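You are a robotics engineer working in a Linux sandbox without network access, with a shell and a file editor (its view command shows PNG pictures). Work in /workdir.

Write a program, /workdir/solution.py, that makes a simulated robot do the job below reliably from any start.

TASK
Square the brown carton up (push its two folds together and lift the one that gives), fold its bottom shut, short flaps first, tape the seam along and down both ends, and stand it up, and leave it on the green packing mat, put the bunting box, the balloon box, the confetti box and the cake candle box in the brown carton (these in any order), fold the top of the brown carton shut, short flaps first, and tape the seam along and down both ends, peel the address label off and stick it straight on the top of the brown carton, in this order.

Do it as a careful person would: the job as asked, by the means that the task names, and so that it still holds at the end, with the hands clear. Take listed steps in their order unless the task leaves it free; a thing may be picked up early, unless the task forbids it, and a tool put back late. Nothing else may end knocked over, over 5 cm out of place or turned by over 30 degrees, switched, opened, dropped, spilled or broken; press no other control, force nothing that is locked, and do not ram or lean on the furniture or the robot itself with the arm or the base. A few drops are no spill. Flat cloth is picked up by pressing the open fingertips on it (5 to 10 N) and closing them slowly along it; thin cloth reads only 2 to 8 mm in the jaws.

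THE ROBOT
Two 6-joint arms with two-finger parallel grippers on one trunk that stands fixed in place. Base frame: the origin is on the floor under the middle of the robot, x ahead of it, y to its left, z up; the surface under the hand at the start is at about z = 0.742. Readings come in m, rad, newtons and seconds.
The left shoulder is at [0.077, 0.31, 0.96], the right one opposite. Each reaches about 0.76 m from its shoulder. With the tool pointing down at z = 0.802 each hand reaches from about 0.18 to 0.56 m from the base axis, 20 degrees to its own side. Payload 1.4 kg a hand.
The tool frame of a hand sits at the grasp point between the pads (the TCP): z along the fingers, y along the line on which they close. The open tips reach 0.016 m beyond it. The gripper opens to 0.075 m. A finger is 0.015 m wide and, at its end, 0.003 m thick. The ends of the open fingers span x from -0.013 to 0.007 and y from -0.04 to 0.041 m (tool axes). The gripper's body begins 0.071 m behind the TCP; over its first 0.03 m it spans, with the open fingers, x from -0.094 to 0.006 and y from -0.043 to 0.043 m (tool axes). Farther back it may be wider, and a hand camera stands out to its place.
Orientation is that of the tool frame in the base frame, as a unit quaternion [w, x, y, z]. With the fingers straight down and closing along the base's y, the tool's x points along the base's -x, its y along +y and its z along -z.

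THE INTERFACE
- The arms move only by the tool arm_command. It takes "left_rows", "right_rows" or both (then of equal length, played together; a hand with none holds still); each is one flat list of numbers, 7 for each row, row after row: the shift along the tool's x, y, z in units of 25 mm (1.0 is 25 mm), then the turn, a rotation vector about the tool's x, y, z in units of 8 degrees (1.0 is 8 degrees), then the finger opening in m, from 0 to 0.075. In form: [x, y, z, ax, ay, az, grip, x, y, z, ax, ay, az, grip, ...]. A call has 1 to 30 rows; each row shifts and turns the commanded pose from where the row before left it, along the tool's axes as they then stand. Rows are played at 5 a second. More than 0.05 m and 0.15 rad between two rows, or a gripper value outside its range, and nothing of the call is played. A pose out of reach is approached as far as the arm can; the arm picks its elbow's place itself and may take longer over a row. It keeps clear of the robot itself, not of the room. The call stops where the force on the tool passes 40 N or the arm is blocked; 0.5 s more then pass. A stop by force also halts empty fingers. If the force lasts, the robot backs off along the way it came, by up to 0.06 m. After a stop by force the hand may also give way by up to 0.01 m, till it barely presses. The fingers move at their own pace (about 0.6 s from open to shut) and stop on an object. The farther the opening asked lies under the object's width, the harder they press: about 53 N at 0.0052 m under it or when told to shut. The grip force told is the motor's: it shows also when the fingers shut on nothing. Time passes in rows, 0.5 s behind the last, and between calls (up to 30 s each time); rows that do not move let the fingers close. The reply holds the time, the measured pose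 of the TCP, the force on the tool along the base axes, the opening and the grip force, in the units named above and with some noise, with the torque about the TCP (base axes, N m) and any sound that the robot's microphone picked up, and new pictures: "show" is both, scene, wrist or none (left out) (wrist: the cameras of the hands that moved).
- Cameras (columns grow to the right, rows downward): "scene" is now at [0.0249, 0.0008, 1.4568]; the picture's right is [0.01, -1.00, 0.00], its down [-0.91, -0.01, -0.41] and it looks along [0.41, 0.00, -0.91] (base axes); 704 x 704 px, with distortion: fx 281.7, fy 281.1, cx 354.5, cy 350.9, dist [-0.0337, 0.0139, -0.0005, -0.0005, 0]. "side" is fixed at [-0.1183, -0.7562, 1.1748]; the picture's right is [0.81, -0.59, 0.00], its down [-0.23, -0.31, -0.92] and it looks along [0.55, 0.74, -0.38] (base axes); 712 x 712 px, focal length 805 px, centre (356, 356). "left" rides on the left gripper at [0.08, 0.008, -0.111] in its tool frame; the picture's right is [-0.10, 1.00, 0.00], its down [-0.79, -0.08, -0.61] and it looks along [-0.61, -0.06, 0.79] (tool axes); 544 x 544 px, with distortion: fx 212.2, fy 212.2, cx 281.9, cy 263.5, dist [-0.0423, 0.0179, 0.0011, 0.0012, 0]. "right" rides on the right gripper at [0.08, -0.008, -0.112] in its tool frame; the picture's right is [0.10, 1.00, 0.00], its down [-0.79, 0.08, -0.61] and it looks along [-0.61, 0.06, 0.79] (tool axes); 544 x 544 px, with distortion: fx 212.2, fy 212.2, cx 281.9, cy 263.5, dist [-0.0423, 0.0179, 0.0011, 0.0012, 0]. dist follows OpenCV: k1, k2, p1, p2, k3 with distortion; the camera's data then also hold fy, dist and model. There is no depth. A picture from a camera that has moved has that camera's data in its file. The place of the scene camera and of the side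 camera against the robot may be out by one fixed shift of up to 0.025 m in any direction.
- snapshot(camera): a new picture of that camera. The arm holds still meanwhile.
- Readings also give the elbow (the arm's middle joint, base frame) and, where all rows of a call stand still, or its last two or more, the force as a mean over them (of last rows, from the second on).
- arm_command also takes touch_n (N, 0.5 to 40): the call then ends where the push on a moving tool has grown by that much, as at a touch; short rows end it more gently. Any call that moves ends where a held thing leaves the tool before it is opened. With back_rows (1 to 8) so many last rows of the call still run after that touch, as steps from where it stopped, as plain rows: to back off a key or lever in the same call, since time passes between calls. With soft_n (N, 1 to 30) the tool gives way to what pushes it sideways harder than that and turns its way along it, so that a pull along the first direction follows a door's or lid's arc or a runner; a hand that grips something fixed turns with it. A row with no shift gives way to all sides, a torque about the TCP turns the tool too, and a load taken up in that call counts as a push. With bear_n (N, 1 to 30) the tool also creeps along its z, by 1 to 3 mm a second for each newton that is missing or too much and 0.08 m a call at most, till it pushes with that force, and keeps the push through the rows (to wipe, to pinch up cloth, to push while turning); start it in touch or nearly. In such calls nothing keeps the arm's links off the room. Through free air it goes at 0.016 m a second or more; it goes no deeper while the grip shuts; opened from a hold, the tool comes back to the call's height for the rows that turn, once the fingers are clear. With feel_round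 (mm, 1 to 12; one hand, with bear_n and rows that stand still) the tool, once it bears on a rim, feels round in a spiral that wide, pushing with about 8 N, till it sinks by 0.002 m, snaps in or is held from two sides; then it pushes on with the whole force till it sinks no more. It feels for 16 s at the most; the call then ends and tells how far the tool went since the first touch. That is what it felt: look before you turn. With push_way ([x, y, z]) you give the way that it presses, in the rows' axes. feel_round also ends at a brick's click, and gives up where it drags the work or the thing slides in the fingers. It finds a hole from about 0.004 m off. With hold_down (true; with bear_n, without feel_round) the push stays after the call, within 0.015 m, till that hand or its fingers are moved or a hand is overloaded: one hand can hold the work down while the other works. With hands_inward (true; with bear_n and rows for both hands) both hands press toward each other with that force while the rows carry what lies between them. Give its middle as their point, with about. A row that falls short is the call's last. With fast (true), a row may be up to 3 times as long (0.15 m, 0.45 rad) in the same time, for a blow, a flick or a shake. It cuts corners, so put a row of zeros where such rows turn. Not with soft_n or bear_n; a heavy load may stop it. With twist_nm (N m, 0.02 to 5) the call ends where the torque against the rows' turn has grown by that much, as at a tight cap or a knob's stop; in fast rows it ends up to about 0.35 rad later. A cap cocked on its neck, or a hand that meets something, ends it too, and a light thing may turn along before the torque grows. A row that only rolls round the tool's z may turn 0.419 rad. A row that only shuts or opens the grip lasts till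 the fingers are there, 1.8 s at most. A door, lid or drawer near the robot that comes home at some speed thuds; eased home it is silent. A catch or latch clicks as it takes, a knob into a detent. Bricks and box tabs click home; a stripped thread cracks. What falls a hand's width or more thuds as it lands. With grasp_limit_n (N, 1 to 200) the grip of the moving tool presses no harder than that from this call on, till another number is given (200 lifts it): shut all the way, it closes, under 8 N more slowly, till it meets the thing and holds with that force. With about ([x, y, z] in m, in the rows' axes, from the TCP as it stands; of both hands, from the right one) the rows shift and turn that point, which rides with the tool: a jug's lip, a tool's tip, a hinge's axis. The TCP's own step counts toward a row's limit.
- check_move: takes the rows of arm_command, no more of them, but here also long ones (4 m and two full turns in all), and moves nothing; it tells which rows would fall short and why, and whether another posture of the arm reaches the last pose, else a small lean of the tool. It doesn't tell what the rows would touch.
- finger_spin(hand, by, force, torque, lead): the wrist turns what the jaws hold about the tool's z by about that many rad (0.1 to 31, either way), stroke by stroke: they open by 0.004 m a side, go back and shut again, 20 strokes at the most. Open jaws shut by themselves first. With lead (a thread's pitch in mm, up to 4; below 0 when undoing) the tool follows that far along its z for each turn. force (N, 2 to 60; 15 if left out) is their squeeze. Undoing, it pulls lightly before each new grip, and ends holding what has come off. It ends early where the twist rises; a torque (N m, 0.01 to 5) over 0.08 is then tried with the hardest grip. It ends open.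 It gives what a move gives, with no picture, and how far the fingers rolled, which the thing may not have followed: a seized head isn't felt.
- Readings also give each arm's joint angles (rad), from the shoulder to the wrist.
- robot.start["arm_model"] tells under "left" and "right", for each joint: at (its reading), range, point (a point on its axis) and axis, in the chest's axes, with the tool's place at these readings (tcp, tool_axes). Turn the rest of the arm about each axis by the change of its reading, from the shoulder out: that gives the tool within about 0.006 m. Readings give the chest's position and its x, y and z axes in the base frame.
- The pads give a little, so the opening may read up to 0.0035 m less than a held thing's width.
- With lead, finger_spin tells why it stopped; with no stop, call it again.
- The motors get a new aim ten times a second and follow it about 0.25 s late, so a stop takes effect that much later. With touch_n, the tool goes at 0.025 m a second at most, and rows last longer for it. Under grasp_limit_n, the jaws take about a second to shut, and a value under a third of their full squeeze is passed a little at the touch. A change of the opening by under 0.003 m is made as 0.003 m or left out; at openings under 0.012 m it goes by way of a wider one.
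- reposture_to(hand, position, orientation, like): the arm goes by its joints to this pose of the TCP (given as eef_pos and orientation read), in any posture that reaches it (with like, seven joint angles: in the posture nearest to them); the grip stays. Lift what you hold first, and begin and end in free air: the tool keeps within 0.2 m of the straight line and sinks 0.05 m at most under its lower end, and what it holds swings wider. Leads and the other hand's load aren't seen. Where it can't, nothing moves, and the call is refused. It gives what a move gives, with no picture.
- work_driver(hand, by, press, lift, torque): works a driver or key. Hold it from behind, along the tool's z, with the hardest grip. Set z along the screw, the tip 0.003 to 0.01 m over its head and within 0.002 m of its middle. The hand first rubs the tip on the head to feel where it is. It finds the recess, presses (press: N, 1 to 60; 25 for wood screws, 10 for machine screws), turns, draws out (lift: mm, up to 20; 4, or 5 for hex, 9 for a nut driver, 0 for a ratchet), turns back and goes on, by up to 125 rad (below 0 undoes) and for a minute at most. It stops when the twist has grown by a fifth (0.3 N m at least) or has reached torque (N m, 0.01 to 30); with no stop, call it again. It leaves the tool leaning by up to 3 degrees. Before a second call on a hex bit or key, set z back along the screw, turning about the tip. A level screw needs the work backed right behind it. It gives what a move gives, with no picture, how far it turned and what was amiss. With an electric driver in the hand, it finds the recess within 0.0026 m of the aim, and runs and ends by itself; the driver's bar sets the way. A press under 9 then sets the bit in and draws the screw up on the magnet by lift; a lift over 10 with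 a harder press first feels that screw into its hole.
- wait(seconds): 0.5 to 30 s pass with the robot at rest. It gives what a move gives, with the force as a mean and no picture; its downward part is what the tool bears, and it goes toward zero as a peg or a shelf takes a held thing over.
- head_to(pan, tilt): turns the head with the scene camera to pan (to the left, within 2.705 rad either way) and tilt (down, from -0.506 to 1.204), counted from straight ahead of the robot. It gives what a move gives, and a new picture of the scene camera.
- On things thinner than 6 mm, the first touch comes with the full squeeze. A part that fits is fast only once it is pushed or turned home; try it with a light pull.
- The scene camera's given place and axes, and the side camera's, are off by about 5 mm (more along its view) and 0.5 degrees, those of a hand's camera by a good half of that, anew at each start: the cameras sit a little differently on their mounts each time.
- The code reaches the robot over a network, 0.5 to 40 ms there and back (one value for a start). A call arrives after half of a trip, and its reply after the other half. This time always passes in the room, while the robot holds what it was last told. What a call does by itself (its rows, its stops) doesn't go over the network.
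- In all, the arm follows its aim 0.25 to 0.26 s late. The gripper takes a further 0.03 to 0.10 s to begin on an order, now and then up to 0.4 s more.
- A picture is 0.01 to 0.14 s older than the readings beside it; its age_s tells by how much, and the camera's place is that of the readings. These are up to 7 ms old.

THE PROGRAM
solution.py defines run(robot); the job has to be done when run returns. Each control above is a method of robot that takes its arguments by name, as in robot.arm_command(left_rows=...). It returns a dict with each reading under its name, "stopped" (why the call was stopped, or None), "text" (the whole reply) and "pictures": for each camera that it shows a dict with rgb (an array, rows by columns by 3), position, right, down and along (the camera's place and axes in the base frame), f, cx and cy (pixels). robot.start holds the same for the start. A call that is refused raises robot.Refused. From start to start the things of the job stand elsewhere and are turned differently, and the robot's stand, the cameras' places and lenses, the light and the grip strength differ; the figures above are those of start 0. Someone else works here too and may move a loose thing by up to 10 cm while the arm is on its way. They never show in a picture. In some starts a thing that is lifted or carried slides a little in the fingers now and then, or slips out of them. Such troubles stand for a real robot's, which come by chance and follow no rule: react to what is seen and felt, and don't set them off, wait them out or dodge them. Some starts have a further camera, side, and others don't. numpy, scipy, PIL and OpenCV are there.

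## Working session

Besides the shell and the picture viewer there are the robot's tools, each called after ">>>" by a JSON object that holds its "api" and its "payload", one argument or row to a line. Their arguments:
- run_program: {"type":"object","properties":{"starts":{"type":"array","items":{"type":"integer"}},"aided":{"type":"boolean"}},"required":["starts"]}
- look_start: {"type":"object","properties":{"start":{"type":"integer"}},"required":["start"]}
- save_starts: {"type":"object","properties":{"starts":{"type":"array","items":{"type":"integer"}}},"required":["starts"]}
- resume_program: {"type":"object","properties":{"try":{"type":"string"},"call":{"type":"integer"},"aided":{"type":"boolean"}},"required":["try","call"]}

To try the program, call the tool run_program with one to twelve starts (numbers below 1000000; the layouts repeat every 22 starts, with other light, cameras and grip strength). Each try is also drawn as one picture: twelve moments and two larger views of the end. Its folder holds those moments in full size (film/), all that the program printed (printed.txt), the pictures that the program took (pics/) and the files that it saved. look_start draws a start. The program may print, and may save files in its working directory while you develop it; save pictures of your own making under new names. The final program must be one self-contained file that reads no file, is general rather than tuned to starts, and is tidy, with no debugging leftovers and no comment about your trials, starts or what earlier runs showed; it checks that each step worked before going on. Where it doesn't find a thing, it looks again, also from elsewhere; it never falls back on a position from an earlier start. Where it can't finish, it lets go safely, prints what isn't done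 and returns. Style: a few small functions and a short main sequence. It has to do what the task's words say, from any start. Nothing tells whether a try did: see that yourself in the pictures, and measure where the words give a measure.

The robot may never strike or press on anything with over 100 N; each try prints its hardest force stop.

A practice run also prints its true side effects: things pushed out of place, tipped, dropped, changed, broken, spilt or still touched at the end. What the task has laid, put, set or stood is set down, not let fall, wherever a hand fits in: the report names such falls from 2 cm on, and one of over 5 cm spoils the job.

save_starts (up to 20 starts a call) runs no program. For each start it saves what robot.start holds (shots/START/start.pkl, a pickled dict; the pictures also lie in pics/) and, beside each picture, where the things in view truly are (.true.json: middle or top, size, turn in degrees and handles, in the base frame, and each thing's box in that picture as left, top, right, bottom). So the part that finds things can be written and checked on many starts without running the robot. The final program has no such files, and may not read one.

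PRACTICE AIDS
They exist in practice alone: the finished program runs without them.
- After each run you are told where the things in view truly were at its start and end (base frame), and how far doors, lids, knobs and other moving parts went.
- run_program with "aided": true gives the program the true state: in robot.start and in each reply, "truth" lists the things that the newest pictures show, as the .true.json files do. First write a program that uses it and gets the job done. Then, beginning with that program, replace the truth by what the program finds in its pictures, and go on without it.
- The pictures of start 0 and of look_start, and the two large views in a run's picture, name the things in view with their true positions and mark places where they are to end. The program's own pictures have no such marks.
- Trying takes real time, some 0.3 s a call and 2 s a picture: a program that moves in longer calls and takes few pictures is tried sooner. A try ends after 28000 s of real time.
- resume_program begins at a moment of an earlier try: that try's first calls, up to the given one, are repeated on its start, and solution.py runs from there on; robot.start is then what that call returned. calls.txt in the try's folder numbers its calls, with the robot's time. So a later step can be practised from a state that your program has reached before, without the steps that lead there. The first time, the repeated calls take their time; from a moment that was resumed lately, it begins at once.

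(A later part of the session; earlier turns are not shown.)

```bash
cd /workdir && cat src/a_geom.py src/c_move.py
```

```text
import contextlib
import copy
import heapq
from itertools import product

import cv2
import numpy as np
from scipy.optimize import least_squares
from scipy.spatial.transform import Rotation

DEG = np.pi / 180
SIDE = {"left": 1, "right": -1}
OPEN, TIP = 0.075, 0.016


class Failed(Exception):
    """A step that cannot be finished."""


# ---------------------------------------------------------------- geometry

def V(*a):
    return np.array(a, float)


X, Y, Z = np.eye(3)
DOWN = np.diag([-1.0, 1.0, -1.0])


def unit(v):
    return np.asarray(v, float) / np.linalg.norm(v)


def cross(a, b):
    if a.ndim > 1 or b.ndim > 1:
        return np.cross(a, b)
    return V(a[1] * b[2] - a[2] * b[1], a[2] * b[0] - a[0] * b[2], a[0] * b[1] - a[1] * b[0])


def rot(v):
    return cv2.Rodrigues(np.asarray(v, float))[0]


def rotvec(R):
    return Rotation.from_matrix(R).as_rotvec()


def wrap(a, period=2 * np.pi):
    return (a + period / 2) % period - period / 2


def frame(z, x):
    """The tool axes with the fingers along z and the camera's side toward x."""
    z = unit(z)
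    x = unit(x - z * (x @ z))
    return np.column_stack([x, cross(z, x), z])


def between(a, b, t):
    return a[0] + (b[0] - a[0]) * t, a[1] @ rot(rotvec(a[1].T @ b[1]) * t)


# ---------------------------------------------------------------- arm kinematics

LOW = V(-2.583, -1.536, 0.035, -1.536, 0.035, -2.059)
HIGH = V(2.583, 2.059, 3.054, 1.536, 3.107, 2.059)
UPPER, FORE = 0.264, np.hypot(0.245, 0.06)
GIVE = 1 / V(340, 380, 300, 13.8, 14.2, 10.8)
FLEX = V(0.001, 0.001, 0.001, 0.011, 0.007, 0.007)
CAMERA = V(0.08, 0, -0.111)


def shoulder(side):
    return V(0.06, 0.3 * SIDE[side], 0.96)


def joints_for(side, p, R):
    """The six joint angles for a tool pose, and the room left to the nearest limit."""
    w = p - 0.1662 * R[:, 2] - 0.044 * R[:, 0] - shoulder(side)
    yaw = np.arctan2(w[1], w[0])
    A = rot(-yaw * Z) @ R
    swing, pitch = np.arcsin(np.clip(A[1, 2], -1, 1)), np.arctan2(-A[2, 2], A[0, 2])
    B = rot(-swing * Z) @ rot(-pitch * Y) @ A
    r, z = np.hypot(w[0], w[1]) - 0.02 - 0.074 * np.cos(pitch), w[2] + 0.074 * np.sin(pitch)
    d = np.hypot(r, z)
    lift = np.arctan2(r, z) - np.arccos(np.clip((UPPER**2 + d * d - FORE**2) / (2 * UPPER * d), -1, 1))
    fore = np.arctan2(UPPER * np.cos(lift) - z, r - UPPER * np.sin(lift)) + np.arctan2(0.06, 0.245)
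    q = V(yaw, lift, fore - lift + np.pi / 2, pitch - fore, swing + np.pi / 2, np.arctan2(B[2, 1], B[1, 1]))
    return q, min((q - LOW).min(), (HIGH - q).min(), (0.511 - d) * 8)


def chain(side, q):
    """The tool's pose for six joint angles, with a point on each joint's axis and the axes."""
    links = [(Z, 0, 0.02 * X), (Y, 0, UPPER * Z), (Y, np.pi / 2, V(0.245, 0, 0.06)),
             (Y, 0, 0.074 * X), (Z, np.pi / 2, 0 * X), (X, 0, 0 * X)]
    p, R, points, axes = shoulder(side), np.eye(3), [], []
    for angle, (axis, zero, link) in zip(q, links):
        points.append(p)
        axes.append(R @ axis)
        R = R @ rot(axis * (angle - zero))
        p = p + R @ link
    R = R @ rot(Y * np.pi / 2)
    return p + R @ V(0.044, 0, 0.1662), R, np.array(points), np.array(axes)


def error_terms(side, p, R):
    """How joint offsets, sag, the arm's seat and the camera's seat each shift and turn the tool."""
    _, _, P, A = chain(side, joints_for(side, p, R)[0])
    J = np.vstack([cross(A, p - P).T, A.T])
    masses = [((P[1] + P[2]) / 2, 1.0, 1), ((P[2] + P[3]) / 2, 0.9, 2), (P[4], 0.5, 3), (P[4] + R[:, 2] * 0.06, 0.8, 5)]
    load = [sum(cross(c - P[i], -9.8 * m * Z) @ A[i] for c, m, k in masses if k >= i) for i in range(6)]
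    seat, lens = np.eye(6), np.kron(np.eye(2), R)
    seat[:3, 3:] = cross(np.eye(3), p - P[0]).T
    lens[:3, 3:] = cross(R.T, -R @ CAMERA).T
    return np.hstack([J, (J * load)[:, 1:5], seat, lens])


ERROR_MEAN = np.r_[np.zeros(6), 0.001, 0.0, 0.011, 0.007, np.zeros(12)]
ERROR_SPREAD = np.r_[0.015, 0.015, 0.02, 0.03, 0.03, 0.03, 0.001, 0.001, 0.004, 0.006,
                     0.012, 0.012, 0.004, 0.01, 0.01, 0.012, [0.002] * 3, [0.005] * 3]


# ---------------------------------------------------------------- the room that an arm takes

FINGER = np.array([(0, 0.002, 0.013, 0.004), (-0.004, 0.003, 0, 0.007), (0, 0.005, -0.02, 0.007), (-0.025, 0.005, -0.02, 0.007),
                   (-0.002, 0.008, -0.04, 0.009), (-0.045, 0.008, -0.04, 0.009), (-0.002, 0.015, -0.057, 0.009),
                   (-0.045, 0.015, -0.057, 0.009), (-0.087, 0.015, -0.057, 0.009)])
PALM = np.array([(x, y, -0.074, 0.013) for x in (-0.005, -0.045, -0.085) for y in (-0.031, 0, 0.031)]
                + [(-0.044, 0, z, 0.031) for z in (-0.1, -0.13, -0.165)]
                + [(0.015, 0, -0.122, 0.008), (0.045, 0, -0.122, 0.008), (0.087, 0, -0.12, 0.019)])


def balls(side, pose, opening=0.0):
    """Balls (x, y, z, radius) that fill the hand and the arm; the first two are the fingertips."""
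    p, R = pose
    fingers = np.stack([(FINGER + [0, opening / 2, 0, 0]) * [1, s, 1, 1] for s in (1, -1)], 1).reshape(-1, 4)
    hand = np.vstack([fingers, PALM])
    _, _, P, A = chain(side, joints_for(side, p, R)[0])
    arm = [(*(P[4] + A[4] * 0.06), 0.04), (*(P[4] + (P[3] - P[4]) * 0.6), 0.036), (*P[3], 0.04), (*P[2], 0.05)]
    bend = P[2] + cross(unit(P[3] - P[2]), A[2]) * 0.06
    arm += [(*(bend + (P[3] - bend) * t), 0.036) for t in (0.1, 0.3, 0.5, 0.7, 0.85)]
    return np.vstack([np.column_stack([p + hand[:, :3] @ R.T, hand[:, 3]]), arm])


CORNERS = np.array(list(product((-1.0, 1.0), repeat=3)))


class Block:
    """A box in the room: its middle, its axes and its half sizes."""

    def __init__(self, p, R, half):
        self.p, self.R, self.half = np.asarray(p, float), R, np.asarray(half, float)

    def points(self, shares):
        return self.p + (shares * self.half) @ self.R.T

    def clearance(self, balls):
        d = abs((balls[:, :3] - self.p) @ self.R) - self.half
        return (np.linalg.norm(np.maximum(d, 0), axis=1) + np.minimum(d.max(1), 0) - balls[:, 3]).min()


PLINTH = Block(V(0.04, 0, 0.816), np.eye(3), V(0.12, 0.45, 0.05))
TABLE = Block(V(0.6, 0, 0.64), np.eye(3), V(0.5, 1, 0.1))


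# ---------------------------------------------------------------- moving

class Hand:
    """One arm: its last commanded pose, and what is known of how its readings differ from the truth."""

    def __init__(self, side, reply):
        self.side, self.s = side, SIDE[side]
        self.read(reply)
        self.aim, self.grip, self.trim = self.reading, OPEN, np.zeros(3)
        self.hold()
        self.error, self.doubt = ERROR_MEAN.copy(), np.diag(ERROR_SPREAD**2)

    def hold(self, load=np.zeros((0, 4)), weight=0.0, centre=0 * Z, source=None):
        """Note what the hand holds: balls that fill it, its weight and its centre of gravity (tool axes), and where it took it."""
        self.load, self.weight, self.centre, self.source = load, weight, centre, source

    def read(self, reply):
        w, x, y, z = reply[self.side + "_orientation"]
        self.reading = np.array(reply[self.side + "_eef_pos"]), Rotation.from_quat([x, y, z, w]).as_matrix()
        self.force = np.array(reply.get(self.side + "_mean force", reply[self.side + "_contact_force"]))
        self.torque, self.opening = np.array(reply[self.side + "_wrist_torque"]), reply[self.side + "_opening"]
        self.squeeze = reply[self.side + "_finger_force"]

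    def offset(self, pose, terms=16):
        return error_terms(self.side, *pose)[:, :terms] @ self.error[:terms]

    def to_true(self, pose):
        e = self.offset(pose)
        return pose[0] + e[:3], rot(e[3:]) @ pose[1]

    def to_reading(self, pose):
        guess = pose
        for _ in range(2):
            e = self.offset(guess)
            guess = pose[0] - e[:3], rot(-e[3:]) @ pose[1]
        return guess

    def learn(self, H, seen, noise):
        gain = self.doubt @ H.T @ np.linalg.inv(H @ self.doubt @ H.T + noise)
        self.error = self.error + gain @ (seen - H @ self.error)
        self.doubt = self.doubt - gain @ H @ self.doubt

    def room(self, pose):
        return joints_for(self.side, *self.to_reading(pose))[1]

    def body(self, pose):
        """Balls that fill the arm, the hand and what it holds."""
        held = np.column_stack([pose[0] + self.load[:, :3] @ pose[1].T, self.load[:, 3]])
        return np.vstack([balls(self.side, pose[:2], pose[2] if len(pose) > 2 else self.grip), held])

    @property
    def pose(self):
        return self.to_true(self.reading)

    def command(self, pose):
        """What to aim at so that the hand comes to this pose while it exerts the pose's force there."""
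        p, R = self.to_reading(pose[:2])
        wrench = self.weight * np.r_[Z, cross(R @ self.centre, Z)]
        if len(pose) > 3:
            wrench += np.r_[pose[3], cross(R[:, 2] * TIP, pose[3])] if len(pose[3]) == 3 else pose[3]
        if wrench.any():
            q = joints_for(self.side, p, R)[0]
            _, _, P, A = chain(self.side, q)
            p, R = chain(self.side, q + (GIVE + FLEX) * (cross(A, p - P) @ wrench[:3] + A @ wrench[3:]))[:2]
        return p + self.trim, R


class Rig:
    """The robot, with absolute moves in the frame in which the head camera sees the mat."""

    def __init__(self, robot):
        self.robot, self.reply = robot, robot.start
        self.left, self.right = self.hands = [Hand(side, robot.start) for side in SIDE]
        self.mat = self.head_error = self.also_brown = self.carton = self.gun_home = None
        self.things, self.stowed, self.troubled, self.labelled = {}, {}, False, False

    def call(self, name, **args):
        self.reply = getattr(self.robot, name)(**args)
        for hand in self.hands:
            if hand.side + "_eef_pos" in self.reply:
                hand.read(self.reply)
        return self.reply

    def play(self, tracks, **options):
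        """Play one (pose as read, opening) a row for each hand."""
        length = max(len(track) for track in tracks.values())
        tracks = {hand: track + track[-1:] * (length - len(track)) for hand, track in tracks.items()}
        for first in range(0, length, 30):
            parts, args = {hand: track[first:first + 30] for hand, track in tracks.items()}, {}
            for hand, part in parts.items():
                (p, R), rows = hand.aim, []
                for (p1, R1), grip in part:
                    rows += [*(R.T @ (p1 - p) / 0.025), *(rotvec(R.T @ R1) / (8 * DEG)), grip]
                    p, R = p1, R1
                args[hand.side + "_rows"] = [float(v) for v in rows]
            reply = self.call("arm_command", **args, **options)
            stopped = reply["stopped"] or ("out of reach" if "out of reach" in reply["text"] else None)
            for hand, part in parts.items():
                if stopped and "measured one" in stopped:
                    hand.aim = hand.reading
                elif stopped:
                    poses = [hand.aim] + [pose for pose, _ in part]
                    fine = [between(a, b, t) for a, b in zip(poses, poses[1:]) for t in np.linspace(0, 1, 11)]
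                    hand.aim = min(fine, key=lambda pose: gap(pose, hand.reading))
                else:
                    hand.aim = part[-1][0]
                hand.grip = part[-1][1]
            if stopped:
                raise Failed(f"a move was stopped ({stopped})")

    def move(self, paths, speed=0.2, turn=0.7, rest=0, **options):
        """Lead each hand through its waypoints (position, axes[, opening]), in step with the other."""
        legs = max(len(path) for path in paths.values())
        tracks = {hand: [] for hand in paths}
        last = {hand: (hand.aim, hand.grip) for hand in paths}
        for leg in range(legs):
            ends = {hand: (hand.command(path[leg]), path[leg][2] if len(path[leg]) > 2 else last[hand][1])
                    if leg < len(path) else last[hand] for hand, path in paths.items()}
            rows = max(rows_needed(last[hand][0], ends[hand][0], speed, turn) for hand in paths)
            for hand in paths:
                tracks[hand] += [(between(last[hand][0], ends[hand][0], (n + 1) / rows), ends[hand][1])
                                 for n in range(rows)]
            last = ends
        for hand, track in tracks.items():
            if min(joints_for(hand.side, *pose)[1] for pose, _ in track) < 0:
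                raise Failed(f"a move of the {hand.side} hand is out of reach")
            track += track[-1:] * rest
        self.play(tracks, **options)

    def swing(self, goals, **options):
        """Bring each hand to its pose by turning all joints evenly."""
        tracks = {}
        for hand, goal in goals.items():
            if hand.room(goal[:2]) < 0:
                raise Failed(f"a pose of the {hand.side} hand is out of reach")
            hand.trim = np.zeros(3)
            grip = goal[2] if len(goal) > 2 else hand.grip
            tracks[hand] = [(pose, grip) for pose in sweep(hand.side, hand.aim, hand.command(goal))]
        self.play(tracks, **options)

    def travel(self, hand, goal, blocks=()):
        """Bring a hand to a pose, round the things, these blocks and the other hand."""
        other = self.other(hand)
        vias = route(hand, goal, [*self.things.values(), *blocks], other.body(other.pose))
        hand.trim = np.zeros(3)
        aims = [hand.aim] + [hand.command(pose) for pose in [*vias, goal]]
        self.play({hand: [(pose, goal[2]) for a, b in zip(aims, aims[1:]) for pose in sweep(hand.side, a, b)]})

    def other(self, hand):
        return self.right if hand is self.left else self.left

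    def settle(self, poses, within=0.001, speed=0.1):
        """Go to poses in free air, and take out what the soft joints leave of the way."""
        for _ in range(4):
            self.move({hand: [pose] for hand, pose in poses.items()}, speed=speed, rest=1)
            misses = {hand: pose[0] - hand.pose[0] for hand, pose in poses.items()}
            if max(np.linalg.norm(miss) for miss in misses.values()) < within:
                break
            for hand, miss in misses.items():
                hand.trim = np.clip(hand.trim + 0.9 * miss, -0.04, 0.04)

    def grip(self, hand, opening, **options):
        self.play({hand: [(hand.aim, opening)] * 2}, **options)
        return hand.opening

    def look(self, hand):
        """A picture of the hand's camera, placed by the mat where that shows; the arm's errors are learnt from it."""
        raw, pivot = Camera(self.call("snapshot", camera=hand.side)["pictures"][hand.side]), hand.reading[0]
        H = error_terms(hand.side, *hand.reading)
        slack = np.r_[[0.0008] * 3, [0.3 * DEG] * 3]
        spread = np.sqrt(np.diag(H @ hand.doubt @ H.T) + slack**2)
        known = H @ hand.error
        cam = raw.moved(known, pivot)
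        fit = fit_to_mat(cam, self.mat, pivot + known[:3], 3 * spread, rough=spread[3:].max() > DEG)
        if fit is None or (abs(fit[0]) > 5 * spread).any():
            return cam
        hand.learn(H, known + fit[0], fit[1] + np.diag(slack**2))
        return cam.moved(fit[0], pivot + known[:3])


def gap(a, b):
    return np.linalg.norm(a[0] - b[0]) + 0.1 * np.linalg.norm(a[1] - b[1])


def sweep(side, a, b, pace=1.0):
    """Poses from a to b with all joints turning evenly, each within one row's reach of the last."""
    q0, q1 = joints_for(side, *a)[0], joints_for(side, *b)[0]
    poses = [chain(side, q0 + (q1 - q0) * t)[:2] for t in np.linspace(0, 1, 9)]
    rows = int(np.ceil(8 / pace * max(max(np.linalg.norm(b[0] - a[0]) / 0.042, np.linalg.norm(rotvec(a[1].T @ b[1])) / 0.135)
                                      for a, b in zip(poses, poses[1:])) + 1e-6))
    return [chain(side, q0 + (q1 - q0) * (n + 1) / rows)[:2] for n in range(rows)]


def rows_needed(a, b, speed, turn):
    return int(max(1, np.ceil(np.linalg.norm(b[0] - a[0]) / (0.2 * speed) - 0.02),
                   np.ceil(np.linalg.norm(rotvec(a[1].T @ b[1])) / (0.2 * turn) - 0.02)))


def parked(hand):
    return V(0.2, 0.5 * hand.s, 0.99), rot(hand.s * 0.5 * Z) @ DOWN


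def calibrate(rig):
    """Show each hand's camera the mat from several postures."""
    views = [(-0.07, 0.17, 0.17, -10, 25, 0), (-0.09, 0.10, 0.14, -75, 25, 20), (-0.12, 0.03, 0.13, -20, 5, -25),
             (-0.11, 0.14, 0.14, 50, 25, 25), (-0.02, 0.20, 0.15, -70, 20, -25), (-0.08, 0.12, 0.2, -30, 40, 0)]
    for hand in rig.hands:
        for x, y, z, yaw, pitch, roll in views:
            R = rot(hand.s * yaw * DEG * Z) @ rot(-pitch * DEG * Y) @ rot(hand.s * roll * DEG * X) @ DOWN
            p = rig.mat + V(x, hand.s * y, z)
            while hand.room((p, R)) < 0.1 and p[0] > 0.25:
                p = p - 0.02 * X
            if hand.room((p, R)) > 0.05:
                rig.swing({hand: (p, R)})
                rig.look(hand)
        rig.swing({hand: parked(hand)})
    common = np.mean([hand.error[10:12] for hand in rig.hands], 0)
    rig.mat[:2] -= common
    for hand in rig.hands:
        hand.error[10:12] -= common
```

```bash
cd /workdir && cat src/d_plan.py src/e_carton.py src/g_handle.py
```

```text
# ---------------------------------------------------------------- choosing poses

def level(yaw):
    return V(np.cos(yaw), np.sin(yaw), 0)


def bearing(d):
    return np.arctan2(d[1], d[0])


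def lean(yaw, pitch, camera=0):
    """Tool axes: fingers toward yaw and pitch below level; the camera under them (0), left (90) or right (-90)."""
    z, left = level(yaw * DEG) * np.cos(pitch * DEG) - Z * np.sin(pitch * DEG), level((yaw + 90) * DEG)
    return frame(z, cross(left, z) * np.cos(camera * DEG) + left * np.sin(camera * DEG))


def tips(p, R, opening=0.0):
    """The pose that has the middle of the fingertips at p."""
    return p - R[:, 2] * TIP, R, opening


def low_tip(p, R, opening):
    """The pose that has the lower finger's tip at p."""
    return tips(p + R[:, 1] * np.sign(R[2, 1]) * (opening / 2 + 0.0015), R, opening)


def apart(a, b):
    return (np.linalg.norm(a[:, None, :3] - b[None, :, :3], axis=2) - a[:, None, 3] - b[None, :, 3]).min()


def room_at(hand, pose, blocks, other=None):
    """The room that a pose leaves to the joints' limits and to the things around (m, roughly)."""
    room = joints_for(hand.side, *pose[:2])[1]
    if room < 0.03:
        return room - 1
    body = hand.body(pose)
    return min(0.15 * room, PLINTH.clearance(body), TABLE.clearance(body[10:]) + 0.004,
               1.0 if other is None else apart(body, other), *[block.clearance(body) for block in blocks])


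def margin(hand, path, blocks=(), other=None, floor=-1.0):
    least = 1.0
    for n, pose in enumerate(path):
        least = min(least, room_at(hand, pose, blocks, None if other is None else other[min(n, len(other) - 1)]))
        if least < floor:
            break
    return least


def overhead(hand, x=0.36, y=0.42):
    return V(x, y * hand.s, 1.2), lean(-20 * hand.s, 25), 0.0


def route(hand, goal, blocks, other):
    """The poses by which to swing to the goal so that the way is short and keeps clear."""
    nodes, grip = [hand.pose, goal[:2]], goal[2]
    for p, R in nodes[:2]:
        back, out = -0.05 * R[:, 2], 0.08 * hand.s * Y
        nodes += [(p + step, R) for step in (0.05 * Z, 0.12 * Z, 0.2 * Z, back, back + 0.08 * Z, out + 0.08 * Z, out + 0.16 * Z)]
    nodes += [parked(hand), (V(0.33, 0.3 * hand.s, 1.06), lean(0, 55)), (V(0.3, 0.45 * hand.s, 0.98), lean(0, 55)),
              overhead(hand)[:2], overhead(hand, 0.44, 0.08)[:2]]
    nodes = nodes[:2] + [node for node in nodes[2:] if hand.room(node) > 0.05]
    ends = min(room_at(hand, (*nodes[0], hand.grip), blocks, other), room_at(hand, goal, blocks, other), 0.003)
    queue, done = [(0.0, 0, (0,), True)], set()
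    while queue:
        cost, last, way, checked = heapq.heappop(queue)
        if last in done:
            continue
        if not checked:
            rooms = np.array([room_at(hand, (*pose, grip), blocks, other) for pose in sweep(hand.side, nodes[way[-2]], nodes[last], 0.6)])
            if rooms.min() > ends - 0.006:
                heapq.heappush(queue, (cost + (np.maximum(0, 0.03 - rooms) ** 2).sum() * 4000, last, way, True))
        elif last == 1:
            return [nodes[n] for n in way[1:-1]]
        else:
            done.add(last)
            for n in set(range(len(nodes))) - done:
                heapq.heappush(queue, (cost + 0.3 + 5 * gap(nodes[last], nodes[n]), n, way + (n,), False))
    raise Failed(f"the {hand.side} hand finds no free way")


def choose(hand, options, blocks=(), other=None, enough=0.025):
    """The first of these paths that leaves enough room, or else the one that leaves most."""
    best, most = None, -np.inf
    for path in options:
        room = margin(hand, path, blocks, other, most)
        if room > most:
            best, most = path, room
        if most >= enough:
            break
    best and most<0.004 and say('   choose', hand.side, '%.3f' % most, best[0][1][:, 2], best[0][1][:, 0], why(hand,best,blocks,other) if most<0.015 else '')  # DEV
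    if most < -0.01:
        raise Failed(f"there is no room for the {hand.side} hand")
    return best


def bodies(hand, path):
    return [hand.body(pose) for pose in path]


def leanings(hand, p, pitches=(60, 50, 70, 40), turns=(0, 20, -20, 40, -40)):
    """Easy tool axes for touching the point p from above."""
    ahead = bearing(p - shoulder(hand.side)) / DEG
    return [lean(ahead - hand.s * turn, pitch) for turn in turns for pitch in pitches]


def raised(pose, height):
    return (pose[0] + height * Z, *pose[1:])


def pushing(pose, force):
    return (*pose[:3], force)


def backed(pose, distance, opening=None):
    return pose[0] - pose[1][:, 2] * distance, pose[1], pose[2] if opening is None else opening


def choose_hand(rig, ways, blocks, hands, enough=0.025):
    """The hand, and the path of those that ways offers for it, that leave most room."""
    offers = []
    for hand in hands:
        with contextlib.suppress(Failed):
            path = choose(hand, ways(hand), blocks, enough=enough)
            offers.append((min(margin(hand, path, blocks), enough) - 0.01 * gap(hand.pose, path[0]), hand, path))
    if not offers:
        raise Failed("neither hand has room")
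    return max(offers, key=lambda offer: offer[0])[1:]


def park(rig, hand, carton):
    if gap(hand.pose, parked(hand)) > 0.03:
        rig.travel(hand, (*parked(hand), hand.grip), carton.blocks())


def set_down(rig, hand, pose, blocks):
    """Bring what the hand holds down to this pose, let go of it and rise."""
    rig.travel(hand, (*raised(pose, 0.06)[:2], 0.0), blocks)
    rig.settle({hand: raised(pose, 0.06)[:2]}, within=0.002)
    rig.move({hand: [raised(pose, 0.006)[:2]]}, speed=0.07)
    hand.hold()
    rig.move({hand: [pose[:2]]}, speed=0.04, rest=1)
    rig.grip(hand, pose[2])
    rig.move({hand: [raised(pose, 0.06)]}, speed=0.1)


def withdraw(rig, carton):
    """Get both hands out of whatever went wrong: what one still holds goes back to where it lay."""
    for hand in sorted(rig.hands, key=lambda hand: hand.source is not None):
        with contextlib.suppress(Failed):
            holding = hand.source is not None and hand.opening > 0.012 and hand.squeeze > 4
            if not holding:
                hand.hold()
            if gap(hand.pose, parked(hand)) > 0.03:
                pose, hand.trim = (*hand.pose, 0.0 if holding else min(OPEN, hand.opening + 0.015)), np.zeros(3)
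                rig.move({hand: [pose]}, speed=0.05, rest=2)
                rig.move({hand: max(([backed(pose, 0.05)], [raised(pose, 0.06)], [raised(backed(pose, 0.03), 0.03)]),
                                    key=lambda path: margin(hand, path, carton.blocks()))}, speed=0.06)
            if holding:
                set_down(rig, hand, hand.source, carton.blocks())


# ---------------------------------------------------------------- the carton

LONG, WIDE, TALL, BOARD, FLAP = 0.21, 0.15, 0.101, 0.0035, 0.076
WALLS = ("front", "right", "back", "left")
BOTTOM, TOP = -1, 1
LYING = np.column_stack([-Y, X, Z])


class Carton:
    """The carton: the middle of its front wall's inside, its axes (along, bottom to top, front to back) and its folds."""

    def __init__(self, p, R, skew=2 * DEG, flaps=None):
        self.p, self.R, self.skew = np.asarray(p, float), R, skew
        self.flaps = flaps or {(wall, end): 0.0 for wall in WALLS for end in (BOTTOM, TOP)}

    def but(self, **changes):
        other = copy.copy(self)
        other.flaps = dict(self.flaps)
        vars(other).update(changes)
        return other

    def spot(self, u, v, w):
        return self.p + self.R @ V(u, v, w)

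    @property
    def middle(self):
        return self.spot(WIDE / 2 * np.cos(self.skew), 0, WIDE / 2 * np.sin(self.skew))

    @property
    def top(self):
        return self.middle + (TALL + BOARD) / 2 * Z

    def placed(self, middle, R):
        return self.but(p=middle - R @ self.R.T @ (self.middle - self.p), R=R)

    def wall(self, name):
        """The wall as a block: its x runs round the carton, its z points inward."""
        side, k = WIDE * V(np.cos(self.skew), 0, np.sin(self.skew)), WALLS.index(name)
        corners = [-X * LONG / 2, X * LONG / 2, X * LONG / 2 + side, -X * LONG / 2 + side]
        a, b = corners[k], corners[(k + 1) % 4]
        along = unit(b - a)
        inward = cross(along, Y)
        return Block(self.spot(*((a + b) / 2 - inward * BOARD / 2)), self.R @ np.column_stack([along, Y, inward]),
                     V(np.linalg.norm(b - a) / 2, TALL / 2 - BOARD * (k % 2), BOARD / 2))

    def facing(self, way):
        return min(WALLS, key=lambda name: self.wall(name).R[:, 2] @ way)

    @property
    def seam(self):
        """The way along the carton that leads to the robot's left."""
        return self.R[:, 0] * np.sign(self.R[1, 0])

    @property
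    def near(self):
        return self.facing(cross(Z, self.seam))

    @property
    def far(self):
        return self.facing(cross(self.seam, Z))

    def folded(self, name, angle):
        return self.but(flaps={**self.flaps, (name, self.upper): angle})

    def shut(self, end):
        return min(self.flaps[wall, end] for wall in WALLS) > 78 * DEG

    @property
    def rigid(self):
        """Whether shut flaps at one end keep it square."""
        return self.shut(BOTTOM) or self.shut(TOP)

    def like(self, other, within, turn=6 * DEG):
        return np.linalg.norm((self.p - other.p)[:2]) < within and np.linalg.norm(rotvec(self.R @ other.R.T)) < turn

    @property
    def upper(self):
        return TOP if self.R[2, 1] > 0 else BOTTOM

    def on_flap(self, name, end, angle=None):
        """The middle of the flap's crease, the way to its free edge, and the way that it folds."""
        wall, angle = self.wall(name), self.flaps[name, end] if angle is None else angle
        out, inward = wall.R[:, 1] * end, wall.R[:, 2]
        return (wall.p + out * wall.half[1], out * np.cos(angle) + inward * np.sin(angle),
                inward * np.cos(angle) - out * np.sin(angle))

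    def flap(self, name, end):
        crease, out, inward = self.on_flap(name, end)
        return Block(crease + out * FLAP / 2, np.column_stack([cross(out, inward), out, inward]),
                     V(self.wall(name).half[0] - 0.003, FLAP / 2, BOARD / 2))

    def blocks(self):
        return [self.wall(name) for name in WALLS] + [self.flap(*key) for key in self.flaps]


# ---------------------------------------------------------------- handling the carton by a flap

def turning(carton, goal, angle, height):
    """The steps by which the carton is lifted, turned by angle about its length and set down like goal."""
    rest = rotvec(goal.R @ (rot(carton.seam * angle) @ carton.R).T)
    last = min(height, goal.middle[2] + 0.025)
    return [carton, *[carton.placed(V(*(carton.middle + (goal.middle - carton.middle) * t)[:2], np.interp(t, (0.7, 1), (height, last))),
                                    rot(rest * t) @ rot(carton.seam * angle * t) @ carton.R)
                      for t in np.linspace(0, 1, int(abs(angle) / 0.39) + 4)], goal]


def take_flap(rig, steps, name, end, hands, grips, dip=0.0):
    """Pinch a long flap so that the hand can go through the steps; grips offers where along it, how far out and how slanting.

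    With dip, the hand comes turned ahead by that much about the crease."""
    first, flaps = steps[0], [step.flap(name, end) for step in steps]
    crease, out, inward = first.on_flap(name, end)

    def ways(hand):
        for (along, radius, swing), side in product(grips(hand), (1, -1)):
            z = -out * np.cos(swing * DEG) - hand.s * first.seam * np.sin(swing * DEG)
            p, R = crease + out * radius + first.seam * along, frame(z, cross(inward, z) * side)
            poses = [(flap.p + flap.R @ flaps[0].R.T @ (p - flaps[0].p), flap.R @ flaps[0].R.T @ R, 0.0) for flap in flaps]
            poses[0], opening = (p, rot(first.seam * dip) @ R, 0.0), 0.03 + 0.04 * dip
            yield [backed(poses[0], 0.05, opening), backed(poses[0], 0, opening), *poses, backed(poses[-1], 0.045, 0.03)]

    hand, path = choose_hand(rig, ways, list(rig.things.values()), hands)
    park(rig, rig.other(hand), first)
    rig.travel(hand, path[0], first.blocks())
    confirm(rig, first)
    rig.move({hand: path[1:2]}, speed=0.1)
    if not 0.001 < rig.grip(hand, 0.0, grasp_limit_n=35) < 0.0055:
        raise Failed("the fingers missed the flap")
    return hand, path[2:]


def lead(rig, hand, path):
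    """Go through the path with the pinched flap, and let go."""
    rig.move({hand: path[:-1]}, speed=0.08, turn=0.4, rest=1)
    rig.grip(hand, 0.03)
    rig.move({hand: path[-1:]}, speed=0.1)


def take_near_flap(rig, steps, hands):
    carton = steps[0]
    return take_flap(rig, steps, carton.near, carton.upper, hands,
                     lambda hand: [(hand.s * 0.05, 0.058, swing) for swing in (45, 35, 55)])


def slide(rig, carton, goal):
    """Draw the standing carton to goal by its near flap."""
    lead(rig, *take_near_flap(rig, turning(carton, goal, 0, carton.middle[2] + 0.003), rig.hands))
    return goal
```

```bash
cd /workdir && cat src/h_square.py src/i_flaps.py src/j_gun.py
```

```text
# ---------------------------------------------------------------- squaring the carton up

def raise_flap(rig, carton):
    """Slip a fingertip between the two layers and bend the upper flap up, to bare the lower one."""
    u, v, _ = carton.R.T
    yaw, things = bearing(v) / DEG, list(rig.things.values())

    def lift(R):
        arc = [pushing(low_tip(carton.spot(0.085, -0.0365 - FLAP * np.cos(a), 0.0027 + FLAP * np.sin(a)), R, OPEN),
                       5 * (np.cos(a) * Z + np.sin(a) * v) * (a > 0)) for a in np.linspace(0, 60, 7) * DEG]
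        return [low_tip(carton.spot(0.085, -0.139, 0.0027), R, OPEN)] + arc

    hand = rig.right if yaw > -15 else rig.left
    holder = rig.other(hand)
    path = choose(hand, [lift(lean(yaw - hand.s * turn, pitch, camera * hand.s)) for camera in (90, -90) for pitch in (38, 32)
                         for turn in (10, 0, 20, -10, 30, -20, 40, 50, 60)], things, enough=0.02)
    holds = [[tips(carton.spot(0.09 - holder.s * 0.055, -0.02, 0.01), R)]
             for R in leanings(holder, carton.middle, turns=(20, 40, 60, 0, 80), pitches=(60, 50, 45))]
    hold = choose(holder, [way * len(path) for way in holds], things, bodies(hand, path), enough=0.015)[0]
    rig.travel(holder, raised(hold, 0.03), carton.blocks())
    rig.travel(hand, raised(path[0], 0.03), carton.blocks())
    confirm(rig, carton)
    rig.move({holder: [hold, pushing(hold, -16 * Z)], hand: [raised(path[0], 0.008)]}, speed=0.08)
    rig.settle({hand: path[0]}, within=0.0007)
    rig.move({hand: [path[1]]}, speed=0.03)
    rig.move({hand: path[2:]}, speed=0.07, rest=1)
    rig.move({hand: [(path[-1][0] - 0.04 * v + 0.02 * Z, *path[-1][1:3])], holder: [hold, raised(hold, 0.06)]}, speed=0.1)
    return carton.but(flaps={**carton.flaps, ("back", BOTTOM): -32 * DEG})


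def shift(rig, carton, goal):
    """Draw the lying carton over the mat, by its raised flap, to lie like goal."""
    along = np.clip((carton.middle - carton.wall("back").p) @ carton.seam, -0.05, 0.05)
    lead(rig, *take_flap(rig, turning(carton, goal, 0, carton.middle[2] + 0.012), "back", BOTTOM, rig.hands,
                         lambda hand: [(along, 0.056, swing) for swing in (0, 20, -20, 40, -40, 60, -60)]))
    return goal


def upend(rig, carton, goal):
    """Stand the lying carton up like goal, by the upper one of the flaps that point toward the robot."""
    name, steps = carton.facing(Z), turning(carton, goal, 90 * DEG, rig.mat[2] + 0.17)
    dip = max(0.0, carton.flaps[name, goal.upper] + 28 * DEG)
    lead(rig, *take_flap(rig, steps[:1] + steps[1 + int(dip / 0.2):], name, goal.upper, rig.hands,
                         lambda hand: [(hand.s * (LONG / 2 - 0.02), 0.045, swing) for swing in (80, 65, 95, 50) if dip < 0.15]
                         + [(hand.s * along, 0.058, swing) for along in (0.03, 0) for swing in (45, 55, 35)], dip))
    return goal


def fold_walls(rig, carton, angle):
    """Hold the lower layer down, push the free fold toward the other and lift it along its arc up to angle."""
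    left, right = rig.hands
    (u, v, _), things = carton.R.T, list(rig.things.values())
    flat = carton.skew < 20 * DEG
    pins = [tips(carton.spot(0.074 if flat else -0.035, -0.098, 0.001), lean(bearing(v) / DEG - turn, 38, 90))
            for turn in ((15, 10, 20) if flat else (5, 15, 25))]
    before, pin = choose(left, [[backed(pin, 0.055), pin] for pin in pins], things, enough=0.015)

    def on_wall(a, R, off=0.0):
        along, out = u * np.cos(a) + Z * np.sin(a), u * np.sin(a) - Z * np.cos(a)
        return tips(carton.spot(LONG / 2, 0, 0) + along * 0.135 + out * (0.006 + off), R)

    def arc(R):
        angles = np.linspace(max(carton.skew, 8 * DEG), angle, 12)
        start = [tips(carton.spot(0.275, 0, -0.0005), R), pushing(tips(carton.spot(0.249, 0, -0.0005), R), -4 * u)]
        if not flat:
            start = [raised(on_wall(carton.skew, R, 0.01), -0.0)] * 2
            start[0] = (start[0][0] + 0.04 * u, R, 0.0)
        return start + [pushing(on_wall(a, R), 3.5 * (Z * np.cos(a) - u * np.sin(a))) for a in angles]

    path = choose(right, [arc(rot(Z * turn * DEG) @ frame(-Z * np.sin(pitch * DEG) - u * np.cos(pitch * DEG), -v))
                          for pitch in ((50, 45) if flat else (35, 40)) for turn in (0, -20, -40)], things, bodies(left, [pin]))
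    rig.travel(right, raised(path[0], 0.02), carton.blocks())
    rig.travel(left, before, carton.blocks())
    rig.move({left: [raised(pin, 0.005), pin, pushing(pin, -15 * Z + 3 * v)]}, speed=0.08)
    rig.settle({right: path[0]})
    rig.move({right: path[1:]}, speed=0.07, rest=1)
    tell(rig, 'folded')  # DEV
    back = np.linspace(angle, max(angle - 72 * DEG, 15 * DEG), 7)
    rig.move({right: [on_wall(a, path[0][1]) for a in back] + [(on_wall(back[-1], path[0][1])[0] + 0.05 * u, path[0][1])]}, speed=0.1)
    rig.move({left: [pin, raised(pin, 0.005), before]}, speed=0.1)
    return carton.but(skew=angle - 57 * DEG)


def lay_over(rig, carton, goal):
    """Lay the carton, which stands on its open flaps, on its far wall like goal.

    Held between two fingertips near its upper near edge, it hangs aslant, and comes down on that wall."""
    edge, things = goal.flap(goal.facing(-Z), TOP), list(rig.things.values())
    edge = edge.p + edge.R[:, 1] * FLAP / 2
    steps = [carton, *[goal.placed(edge + rot(-a * goal.seam) @ (goal.middle - edge) + lift * Z, rot(-a * goal.seam) @ goal.R)
                       for a, lift in zip(V(40, 40, 30, 20, 10, 0) * DEG, (0.015, 0, 0, 0, 0, 0))]]
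    spot = (0.048 * cross(Z, carton.seam) + 0.027 * Z) @ carton.R

    def squeeze(hand, turn, pitch):
        way = []
        for step in steps:
            inward = -hand.s * step.seam
            p = step.middle + step.R @ spot - inward * (LONG / 2 + BOARD + 0.002)
            z = lean(bearing(inward) / DEG + hand.s * turn, pitch)[:, 2]
            way.append(pushing(tips(p, frame(z, hand.s * unit(cross(z, inward)) - 0.5 * inward)), 11 * inward + 0.5 * Z))
        return [(way[0][0] - 0.03 * unit(way[0][3]), *way[0][1:3]), *way, (way[-1][0] - 0.03 * unit(way[-1][3]), *way[-1][1:3])]

    paths = {hand: choose(hand, [squeeze(hand, *way) for way in product((22, 28, 16), (25, 32))], things) for hand in rig.hands}
    for hand in rig.hands:
        rig.travel(hand, paths[hand][0], carton.blocks())
    rig.settle({hand: path[0] for hand, path in paths.items()}, within=0.002)
    rig.move({hand: [path[1][:3], path[1]] for hand, path in paths.items()}, speed=0.05, rest=1)
    tell(rig, 'squeezed')  # DEV
    rig.move({hand: path[2:3] for hand, path in paths.items()}, speed=0.05, rest=3)
    tell(rig, 'hanging')  # DEV
    rig.move({hand: path[3:-1] for hand, path in paths.items()}, speed=0.06, rest=1)
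    tell(rig, 'down')  # DEV
    rig.move({hand: [path[-2][:3], path[-1]] for hand, path in paths.items()}, speed=0.05)
    return goal


# ---------------------------------------------------------------- folding the flaps

def standing(heading, end):
    """The axes of a carton that stands with this end up and its seam along heading."""
    u = -level(heading)
    return np.column_stack([u, end * Z, cross(u, end * Z)])


def on_flap(carton, name, angle, R, aside, radius=0.055, off=0.0):
    """The pose in which the shut fingertips hold this upper flap at angle, from outside."""
    crease, out, inward = carton.on_flap(name, carton.upper, angle)
    torque = np.clip(0.5 * (angle - carton.flaps[name, carton.upper]), 0, 0.27) * (off == 0)
    return pushing(tips(crease + aside + out * radius - inward * (BOARD / 2 + 0.003 + off), R), inward * torque / radius)


def stroke(rig, carton, hand, last, insets, hold, lever):
    """Push this hand's short flap in up to the angle last, at one of these distances from the near wall.

    The other hand, in the pose hold, answers the level part of the push lever times over."""
    s, square, holder = carton.seam, carton.but(skew=90 * DEG), rig.other(hand)
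    name, yaw = carton.facing(hand.s * s), bearing(-hand.s * s) / DEG
    blocks = [*rig.things.values(), *[square.flap(wall, carton.upper) for wall in ("front", "back")]]
    first = carton.flaps[name, carton.upper]

    def arc(turn, steepest, inset):
        def at(now, a, off=0.0):
            across = now.wall(name).R[:, 0] * np.sign(now.wall(name).R[0, 0])
            R = lean(yaw + hand.s * turn, np.interp(a / DEG, (70, 120), (35, steepest)))
            return on_flap(now, name, a, R, across * (inset - WIDE / 2), np.interp(a / DEG, (60, 100), (0.06, 0.052)), off)
        return [at(carton, first, 0.025), at(carton, first, 0.001), *[at(square, a) for a in np.linspace(first + 0.15, last, 9)]]

    path = choose(hand, [arc(*way) for way in product((0, 15, 30), (58, 50), insets)], blocks, [holder.body(holder.pose)], enough=0.006)
    rig.travel(hand, path[0][:3], carton.blocks())
    rig.settle({hand: path[0][:3]}, within=0.002)
    answers = [pushing(hold, hold[3] - lever * pose[3] * (1, 1, 0) * (pose[3] @ s * hand.s < 0)) for pose in path[1:]]
    rig.move({hand: path[1:], holder: answers}, speed=0.06, turn=0.5, rest=1)
    rig.move({hand: [pose[:3] for pose in path[-2:-7:-1]] + [backed(raised(path[-6], 0.015), 0.04)], holder: [hold]}, speed=0.12)
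    return carton.folded(name, min(last - 29 * DEG, 72 * DEG))


def fold_right(rig, carton):
    """Fold the right short flap while the left hand holds the near flap.

    A first stroke creases it close to the held corner, where the push can't shear the walls."""
    left, hold = take_near_flap(rig, [carton], [rig.left])
    carton = stroke(rig, carton, rig.right, 55 * DEG, [0.023], pushing(hold[0], -2 * Z), 1)
    carton = stroke(rig, carton, rig.right, 120 * DEG, (0.075, 0.09), pushing(hold[0], -2 * Z), 1)
    lead(rig, left, hold)
    return carton


def fold_left(rig, carton):
    """Fold the left short flap, while the right hand straddles its wall and holds its flap down in the carton, which locks it square."""
    s, right = carton.seam, rig.right
    crease = carton.on_flap(carton.facing(-s), carton.upper)[0] + 0.03 * cross(Z, s)

    def straddle(R):
        return [tips(crease + 0.016 * s + 0.045 * Z, R, 0.05), tips(crease + 0.016 * s - 0.008 * Z, R, 0.05),
                pushing(tips(crease + 0.023 * s - 0.026 * Z, R, 0.05), -5 * Z)]

    path = choose(right, [straddle(lean(bearing(s) / DEG - 90, pitch)) for pitch in (85, 75, 95, 67)],
                  [carton.flap(wall, carton.upper) for wall in ("front", "back")], enough=0.006)
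    rig.travel(right, path[0], carton.blocks())
    rig.settle({right: path[0]}, within=0.002)
    rig.move({right: path[1:]}, speed=0.06)
    tell(rig, 'braced')  # DEV
    carton = stroke(rig, carton, rig.left, 120 * DEG, (0.06, 0.075), path[-1], 1.4)
    rig.move({right: path[1::-1]}, speed=0.1)
    return carton


def tuck(rig, carton):
    """Hold both short flaps down with the open right hand, and crease the near flap over them."""
    s, right = carton.seam, rig.right
    steps = [carton.folded(carton.near, a) for a in np.r_[np.linspace(carton.flaps[carton.near, carton.upper], 72 * DEG, 7), 42 * DEG]]
    left, fold = take_flap(rig, steps, carton.near, carton.upper, [rig.left],
                           lambda hand: [(LONG / 2 - 0.02, 0.056, swing) for swing in (85, 75, 95)])
    spot = carton.middle + (TALL / 2 - BOARD / 2) * Z + 0.03 * cross(s, Z)

    def press(R):
        return [tips(spot + 0.05 * Z, R, OPEN), pushing(tips(spot - 0.006 * Z, R, OPEN), -6 * Z)]

    path = choose(right, [press(lean(bearing(s) / DEG - 90, pitch)) for pitch in (80, 72, 65, 58, 52)],
                  [step.flap(wall, carton.upper) for step in steps for wall in ("front", "back")], bodies(left, fold[-3:-2]), enough=0.006)
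    rig.travel(right, path[0], carton.blocks())
    rig.settle({right: path[0]})
    rig.move({right: path[1:]}, speed=0.05, rest=1)
    tell(rig, 'pressed')  # DEV
    rig.move({left: fold[:-2]}, speed=0.08, turn=0.4, rest=10)
    tell(rig, 'tucked')  # DEV
    rig.move({right: path[:1]}, speed=0.1)
    lead(rig, left, fold[-2:])
    return steps[-1]


def fold_long(rig, carton):
    """Shut the near flap and then the far one, and leave the left hand's fingers on the two of them."""
    left, right = rig.hands
    s, things = carton.seam, list(rig.things.values())
    yaw = bearing(s) / DEG

    def arc(name, R, along):
        start = carton.flaps[name, carton.upper]
        return [on_flap(carton, name, start, R, along * s, 0.06, off=0.025)] + [
            on_flap(carton, name, a, R, along * s, 0.06) for a in np.linspace(start, 90 * DEG, int(4 - start / 0.3) + 5)]

    hook = choose(left, [arc(carton.far, lean(yaw - 180 + turn, pitch), LONG / 2 - 0.025)
                         for turn in (0, 10, 20) for pitch in (30, 22)], things)
    push = choose(right, [arc(carton.near, lean(yaw - 90 + turn, pitch), along)
                          for along in (0.0, -0.02) for turn in (25, 40, 10) for pitch in (50, 60)], things, bodies(left, hook), enough=0.012)
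    rig.travel(right, push[0][:3], carton.blocks())
    rig.move({right: push[1:] + [pushing(push[-1], -16 * Z)]}, speed=0.06, rest=1)
    carton = carton.folded(carton.near, 90 * DEG)
    rig.travel(left, hook[0][:3], carton.blocks())
    rig.move({left: hook[1:]}, speed=0.06, rest=1)
    tell(rig, 'long in')  # DEV
    hold = tips(carton.middle + (TALL / 2 + 0.005) * Z + (LONG / 2 - 0.025) * s, hook[0][1], 0.034)
    rig.move({left: [raised(hold, 0.003), pushing(hold, -12 * Z)]}, speed=0.02, rest=2)
    rig.move({right: [backed(push[-1], 0.06)]}, speed=0.1)
    return carton.but(skew=90 * DEG, flaps={**carton.flaps, **{(wall, carton.upper): 90 * DEG for wall in WALLS}})


# ---------------------------------------------------------------- the tape gun

ROLLER, ROLLER_RADIUS, HANDLE, GUN_WEIGHT = V(0.1415, -0.0505, 0), 0.012, V(-0.045, -0.0175, -0.004), 3.9
GUN_CENTRE = V(0.02, -0.005, 0)
GUN = np.array([(f, -0.0175, 0, 0.019) for f in (-0.138, -0.11, -0.08, -0.05, -0.02)]
               + [(0.04 + 0.03 * np.cos(a), 0.008 + 0.03 * np.sin(a), 0, 0.029) for a in np.arange(8) * np.pi / 4]
               + [(f, l, z, 0.014) for f, l in ((0.1415, -0.0505), (0.115, -0.03)) for z in (-0.014, 0.014)])


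def lying_gun(handle, yaw):
    R = rot(yaw * Z)
    return Gun(handle - R @ HANDLE, R)


def take_gun(rig, blocks, facing, then=()):
    """Grip the lying gun's handle from above, the fingers' slope toward its nose (0) or its end (180), fit to lay it then so."""
    hand, gun = rig.right, rig.things["gun"]

    def ways():
        for pitch in (90, 80, 70, 60, 50) if facing == 0 else (90,):
            R = lean(facing, pitch)
            poses = [(g.p + g.R @ (HANDLE - 0.025 * X * (facing == 0)), g.R @ R, 0.05) for g in (gun, *then)]
            yield [raised(poses[0], 0.06), *poses]

    path = choose(hand, ways(), [thing for thing in rig.things.values() if thing is not gun] + blocks)[1:]
    reach_for(rig, hand, "gun", path[0], blocks)
    rig.move({hand: path[:1]}, speed=0.08, rest=1)
    if abs(rig.grip(hand, 0.0, grasp_limit_n=200) - 0.022) > 0.004:
        raise Failed("the fingers missed the gun's handle")
    (p, R), _ = path[0][:2], rig.things.pop("gun")
    hand.hold(np.column_stack([(gun.p + GUN[:, :3] @ gun.R.T - p) @ R, GUN[:, 3]]), GUN_WEIGHT, (gun.p + gun.R @ GUN_CENTRE - p) @ R, path[0])
    return path, ((p - gun.p) @ gun.R, gun.R.T @ R)


def move_gun(rig, carton, goal):
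    """Lay the gun like goal."""
    gun, hand, blocks = rig.things["gun"], rig.right, carton.blocks()
    start, end = gun.p + gun.R @ HANDLE, goal.p + goal.R @ HANDLE
    first, last = bearing(gun.R[:, 0]), bearing(goal.R[:, 0])
    path, _ = take_gun(rig, blocks, 0, [lying_gun(start + (end - start) * t, first + (last - first) * t) for t in np.linspace(0, 1, 7)[1:]])
    rig.move({hand: [raised(pose, 0.06)[:2] for pose in path]}, speed=0.08, turn=0.5)
    set_down(rig, hand, path[-1], blocks)
    rig.things["gun"] = goal
    return carton


def gun_pose(grip, roller, s, rise, force=0 * Z):
    """The hand's pose that has the roller at a point and pressing with a force, and the handle leading along s and raised by rise degrees."""
    nose, left = -s * np.cos(rise * DEG) - Z * np.sin(rise * DEG), Z * np.cos(rise * DEG) - s * np.sin(rise * DEG)
    G = np.column_stack([nose, left, cross(nose, left)])
    p = roller + G @ (grip[0] - ROLLER)
    return p, G @ grip[1], 0.0, np.r_[force, cross(roller - p, force)]


def tape(rig, carton, depth=0.055):
    """Roll one strip up the right wall, along the seam and down the left wall; the left hand starts on the two long flaps."""
    left, right = rig.hands
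    s, top, blocks, things = carton.seam, carton.top, carton.blocks(), list(rig.things.values())
    end, r, force = LONG / 2 + BOARD, ROLLER_RADIUS, 4.5
    gun, facing = rig.things["gun"], left.pose[1]

    def hold(along, force, height=0.004):
        return pushing(tips(top + along * s + height * Z, facing, 0.034), -force * Z)

    def roll(along, height, rise, onward=0.0, down=0.0):
        return gun_pose(grip, top + along * s + height * Z, s, rise, force * (onward * s - down * Z))

    def last_wall(rise):
        return [roll(end - 0.012, r, rise, 0, 1), roll(end + 0.002, r, rise, 0, 0.7), roll(end + 0.011, 0.008, rise, 0, 0.35),
                roll(end + r + 0.002, -0.003, rise), roll(end + r, -0.01, rise, -1), roll(end + r, -depth - 0.005, rise, -1),
                roll(end + r + 0.02, -depth, rise)]

    rig.move({left: [hold(0.08, 9), hold(0, 9), hold(0, 20)]}, speed=0.06)
    lying, grip = take_gun(rig, blocks, 180)
    rig.move({right: [raised(lying[0], 0.1)[:2]]}, speed=0.1)
    ready = roll(-end - 0.04, -depth, 90)
    rig.travel(right, ready[:3], blocks)
    rig.settle({right: ready}, within=0.002)
    rig.move({right: [roll(-end - r, -depth, 95), roll(-end - r, -depth, 95, 1)]}, speed=0.04, rest=2)
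    rig.move({right: [roll(-end - r, 0, 90, 1), roll(-end - 0.008, 0.009, 88, 0.7, 0.35), roll(0.008 - end, r, 84, 0.25, 0.7),
                      roll(0.03 - end, r, 75, 0, 1)]}, speed=0.04)
    rig.move({right: [roll(-0.04, r, 70, 0, 1), roll(0, r, 70, 0, 1.4)], left: [hold(0.05, 9), hold(0.095, 9)]}, speed=0.04)
    rig.move({left: [hold(0.1, 0, 0.01), hold(0.2, 0)]}, speed=0.1)
    rig.travel(left, overhead(left), blocks)
    finish = choose(right, [last_wall(rise) for rise in (22, 27, 32)], things, enough=0.02)
    rig.move({right: finish[:1]}, speed=0.04)
    spots = [top + along * s + 0.055 * cross(Z, s) + 0.003 * Z for along in (0, -0.03)]
    above, press = choose(left, [[raised(tips(spot, lean(yaw, pitch)), h) for h in (0.04, 0)]
                                 for spot, pitch, yaw in product(spots, (45, 55), (-30, -15, -45))], (), [np.vstack(bodies(right, finish))])
    rig.travel(left, above, blocks)
    rig.move({left: [press, pushing(press, -18 * Z)]}, speed=0.06, rest=1)
    rig.move({right: finish[1:]}, speed=0.04)
    rig.move({left: [press, above]}, speed=0.1)
    rig.travel(left, overhead(left), blocks)
    rig.move({right: [roll(end + 0.045, -depth - 0.005, 52), roll(end + 0.05, 0.07, 55), roll(0, 0.07, 65)]}, speed=0.1)
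    set_down(rig, right, lying[0], blocks)
    rig.things["gun"] = gun
    return carton
```

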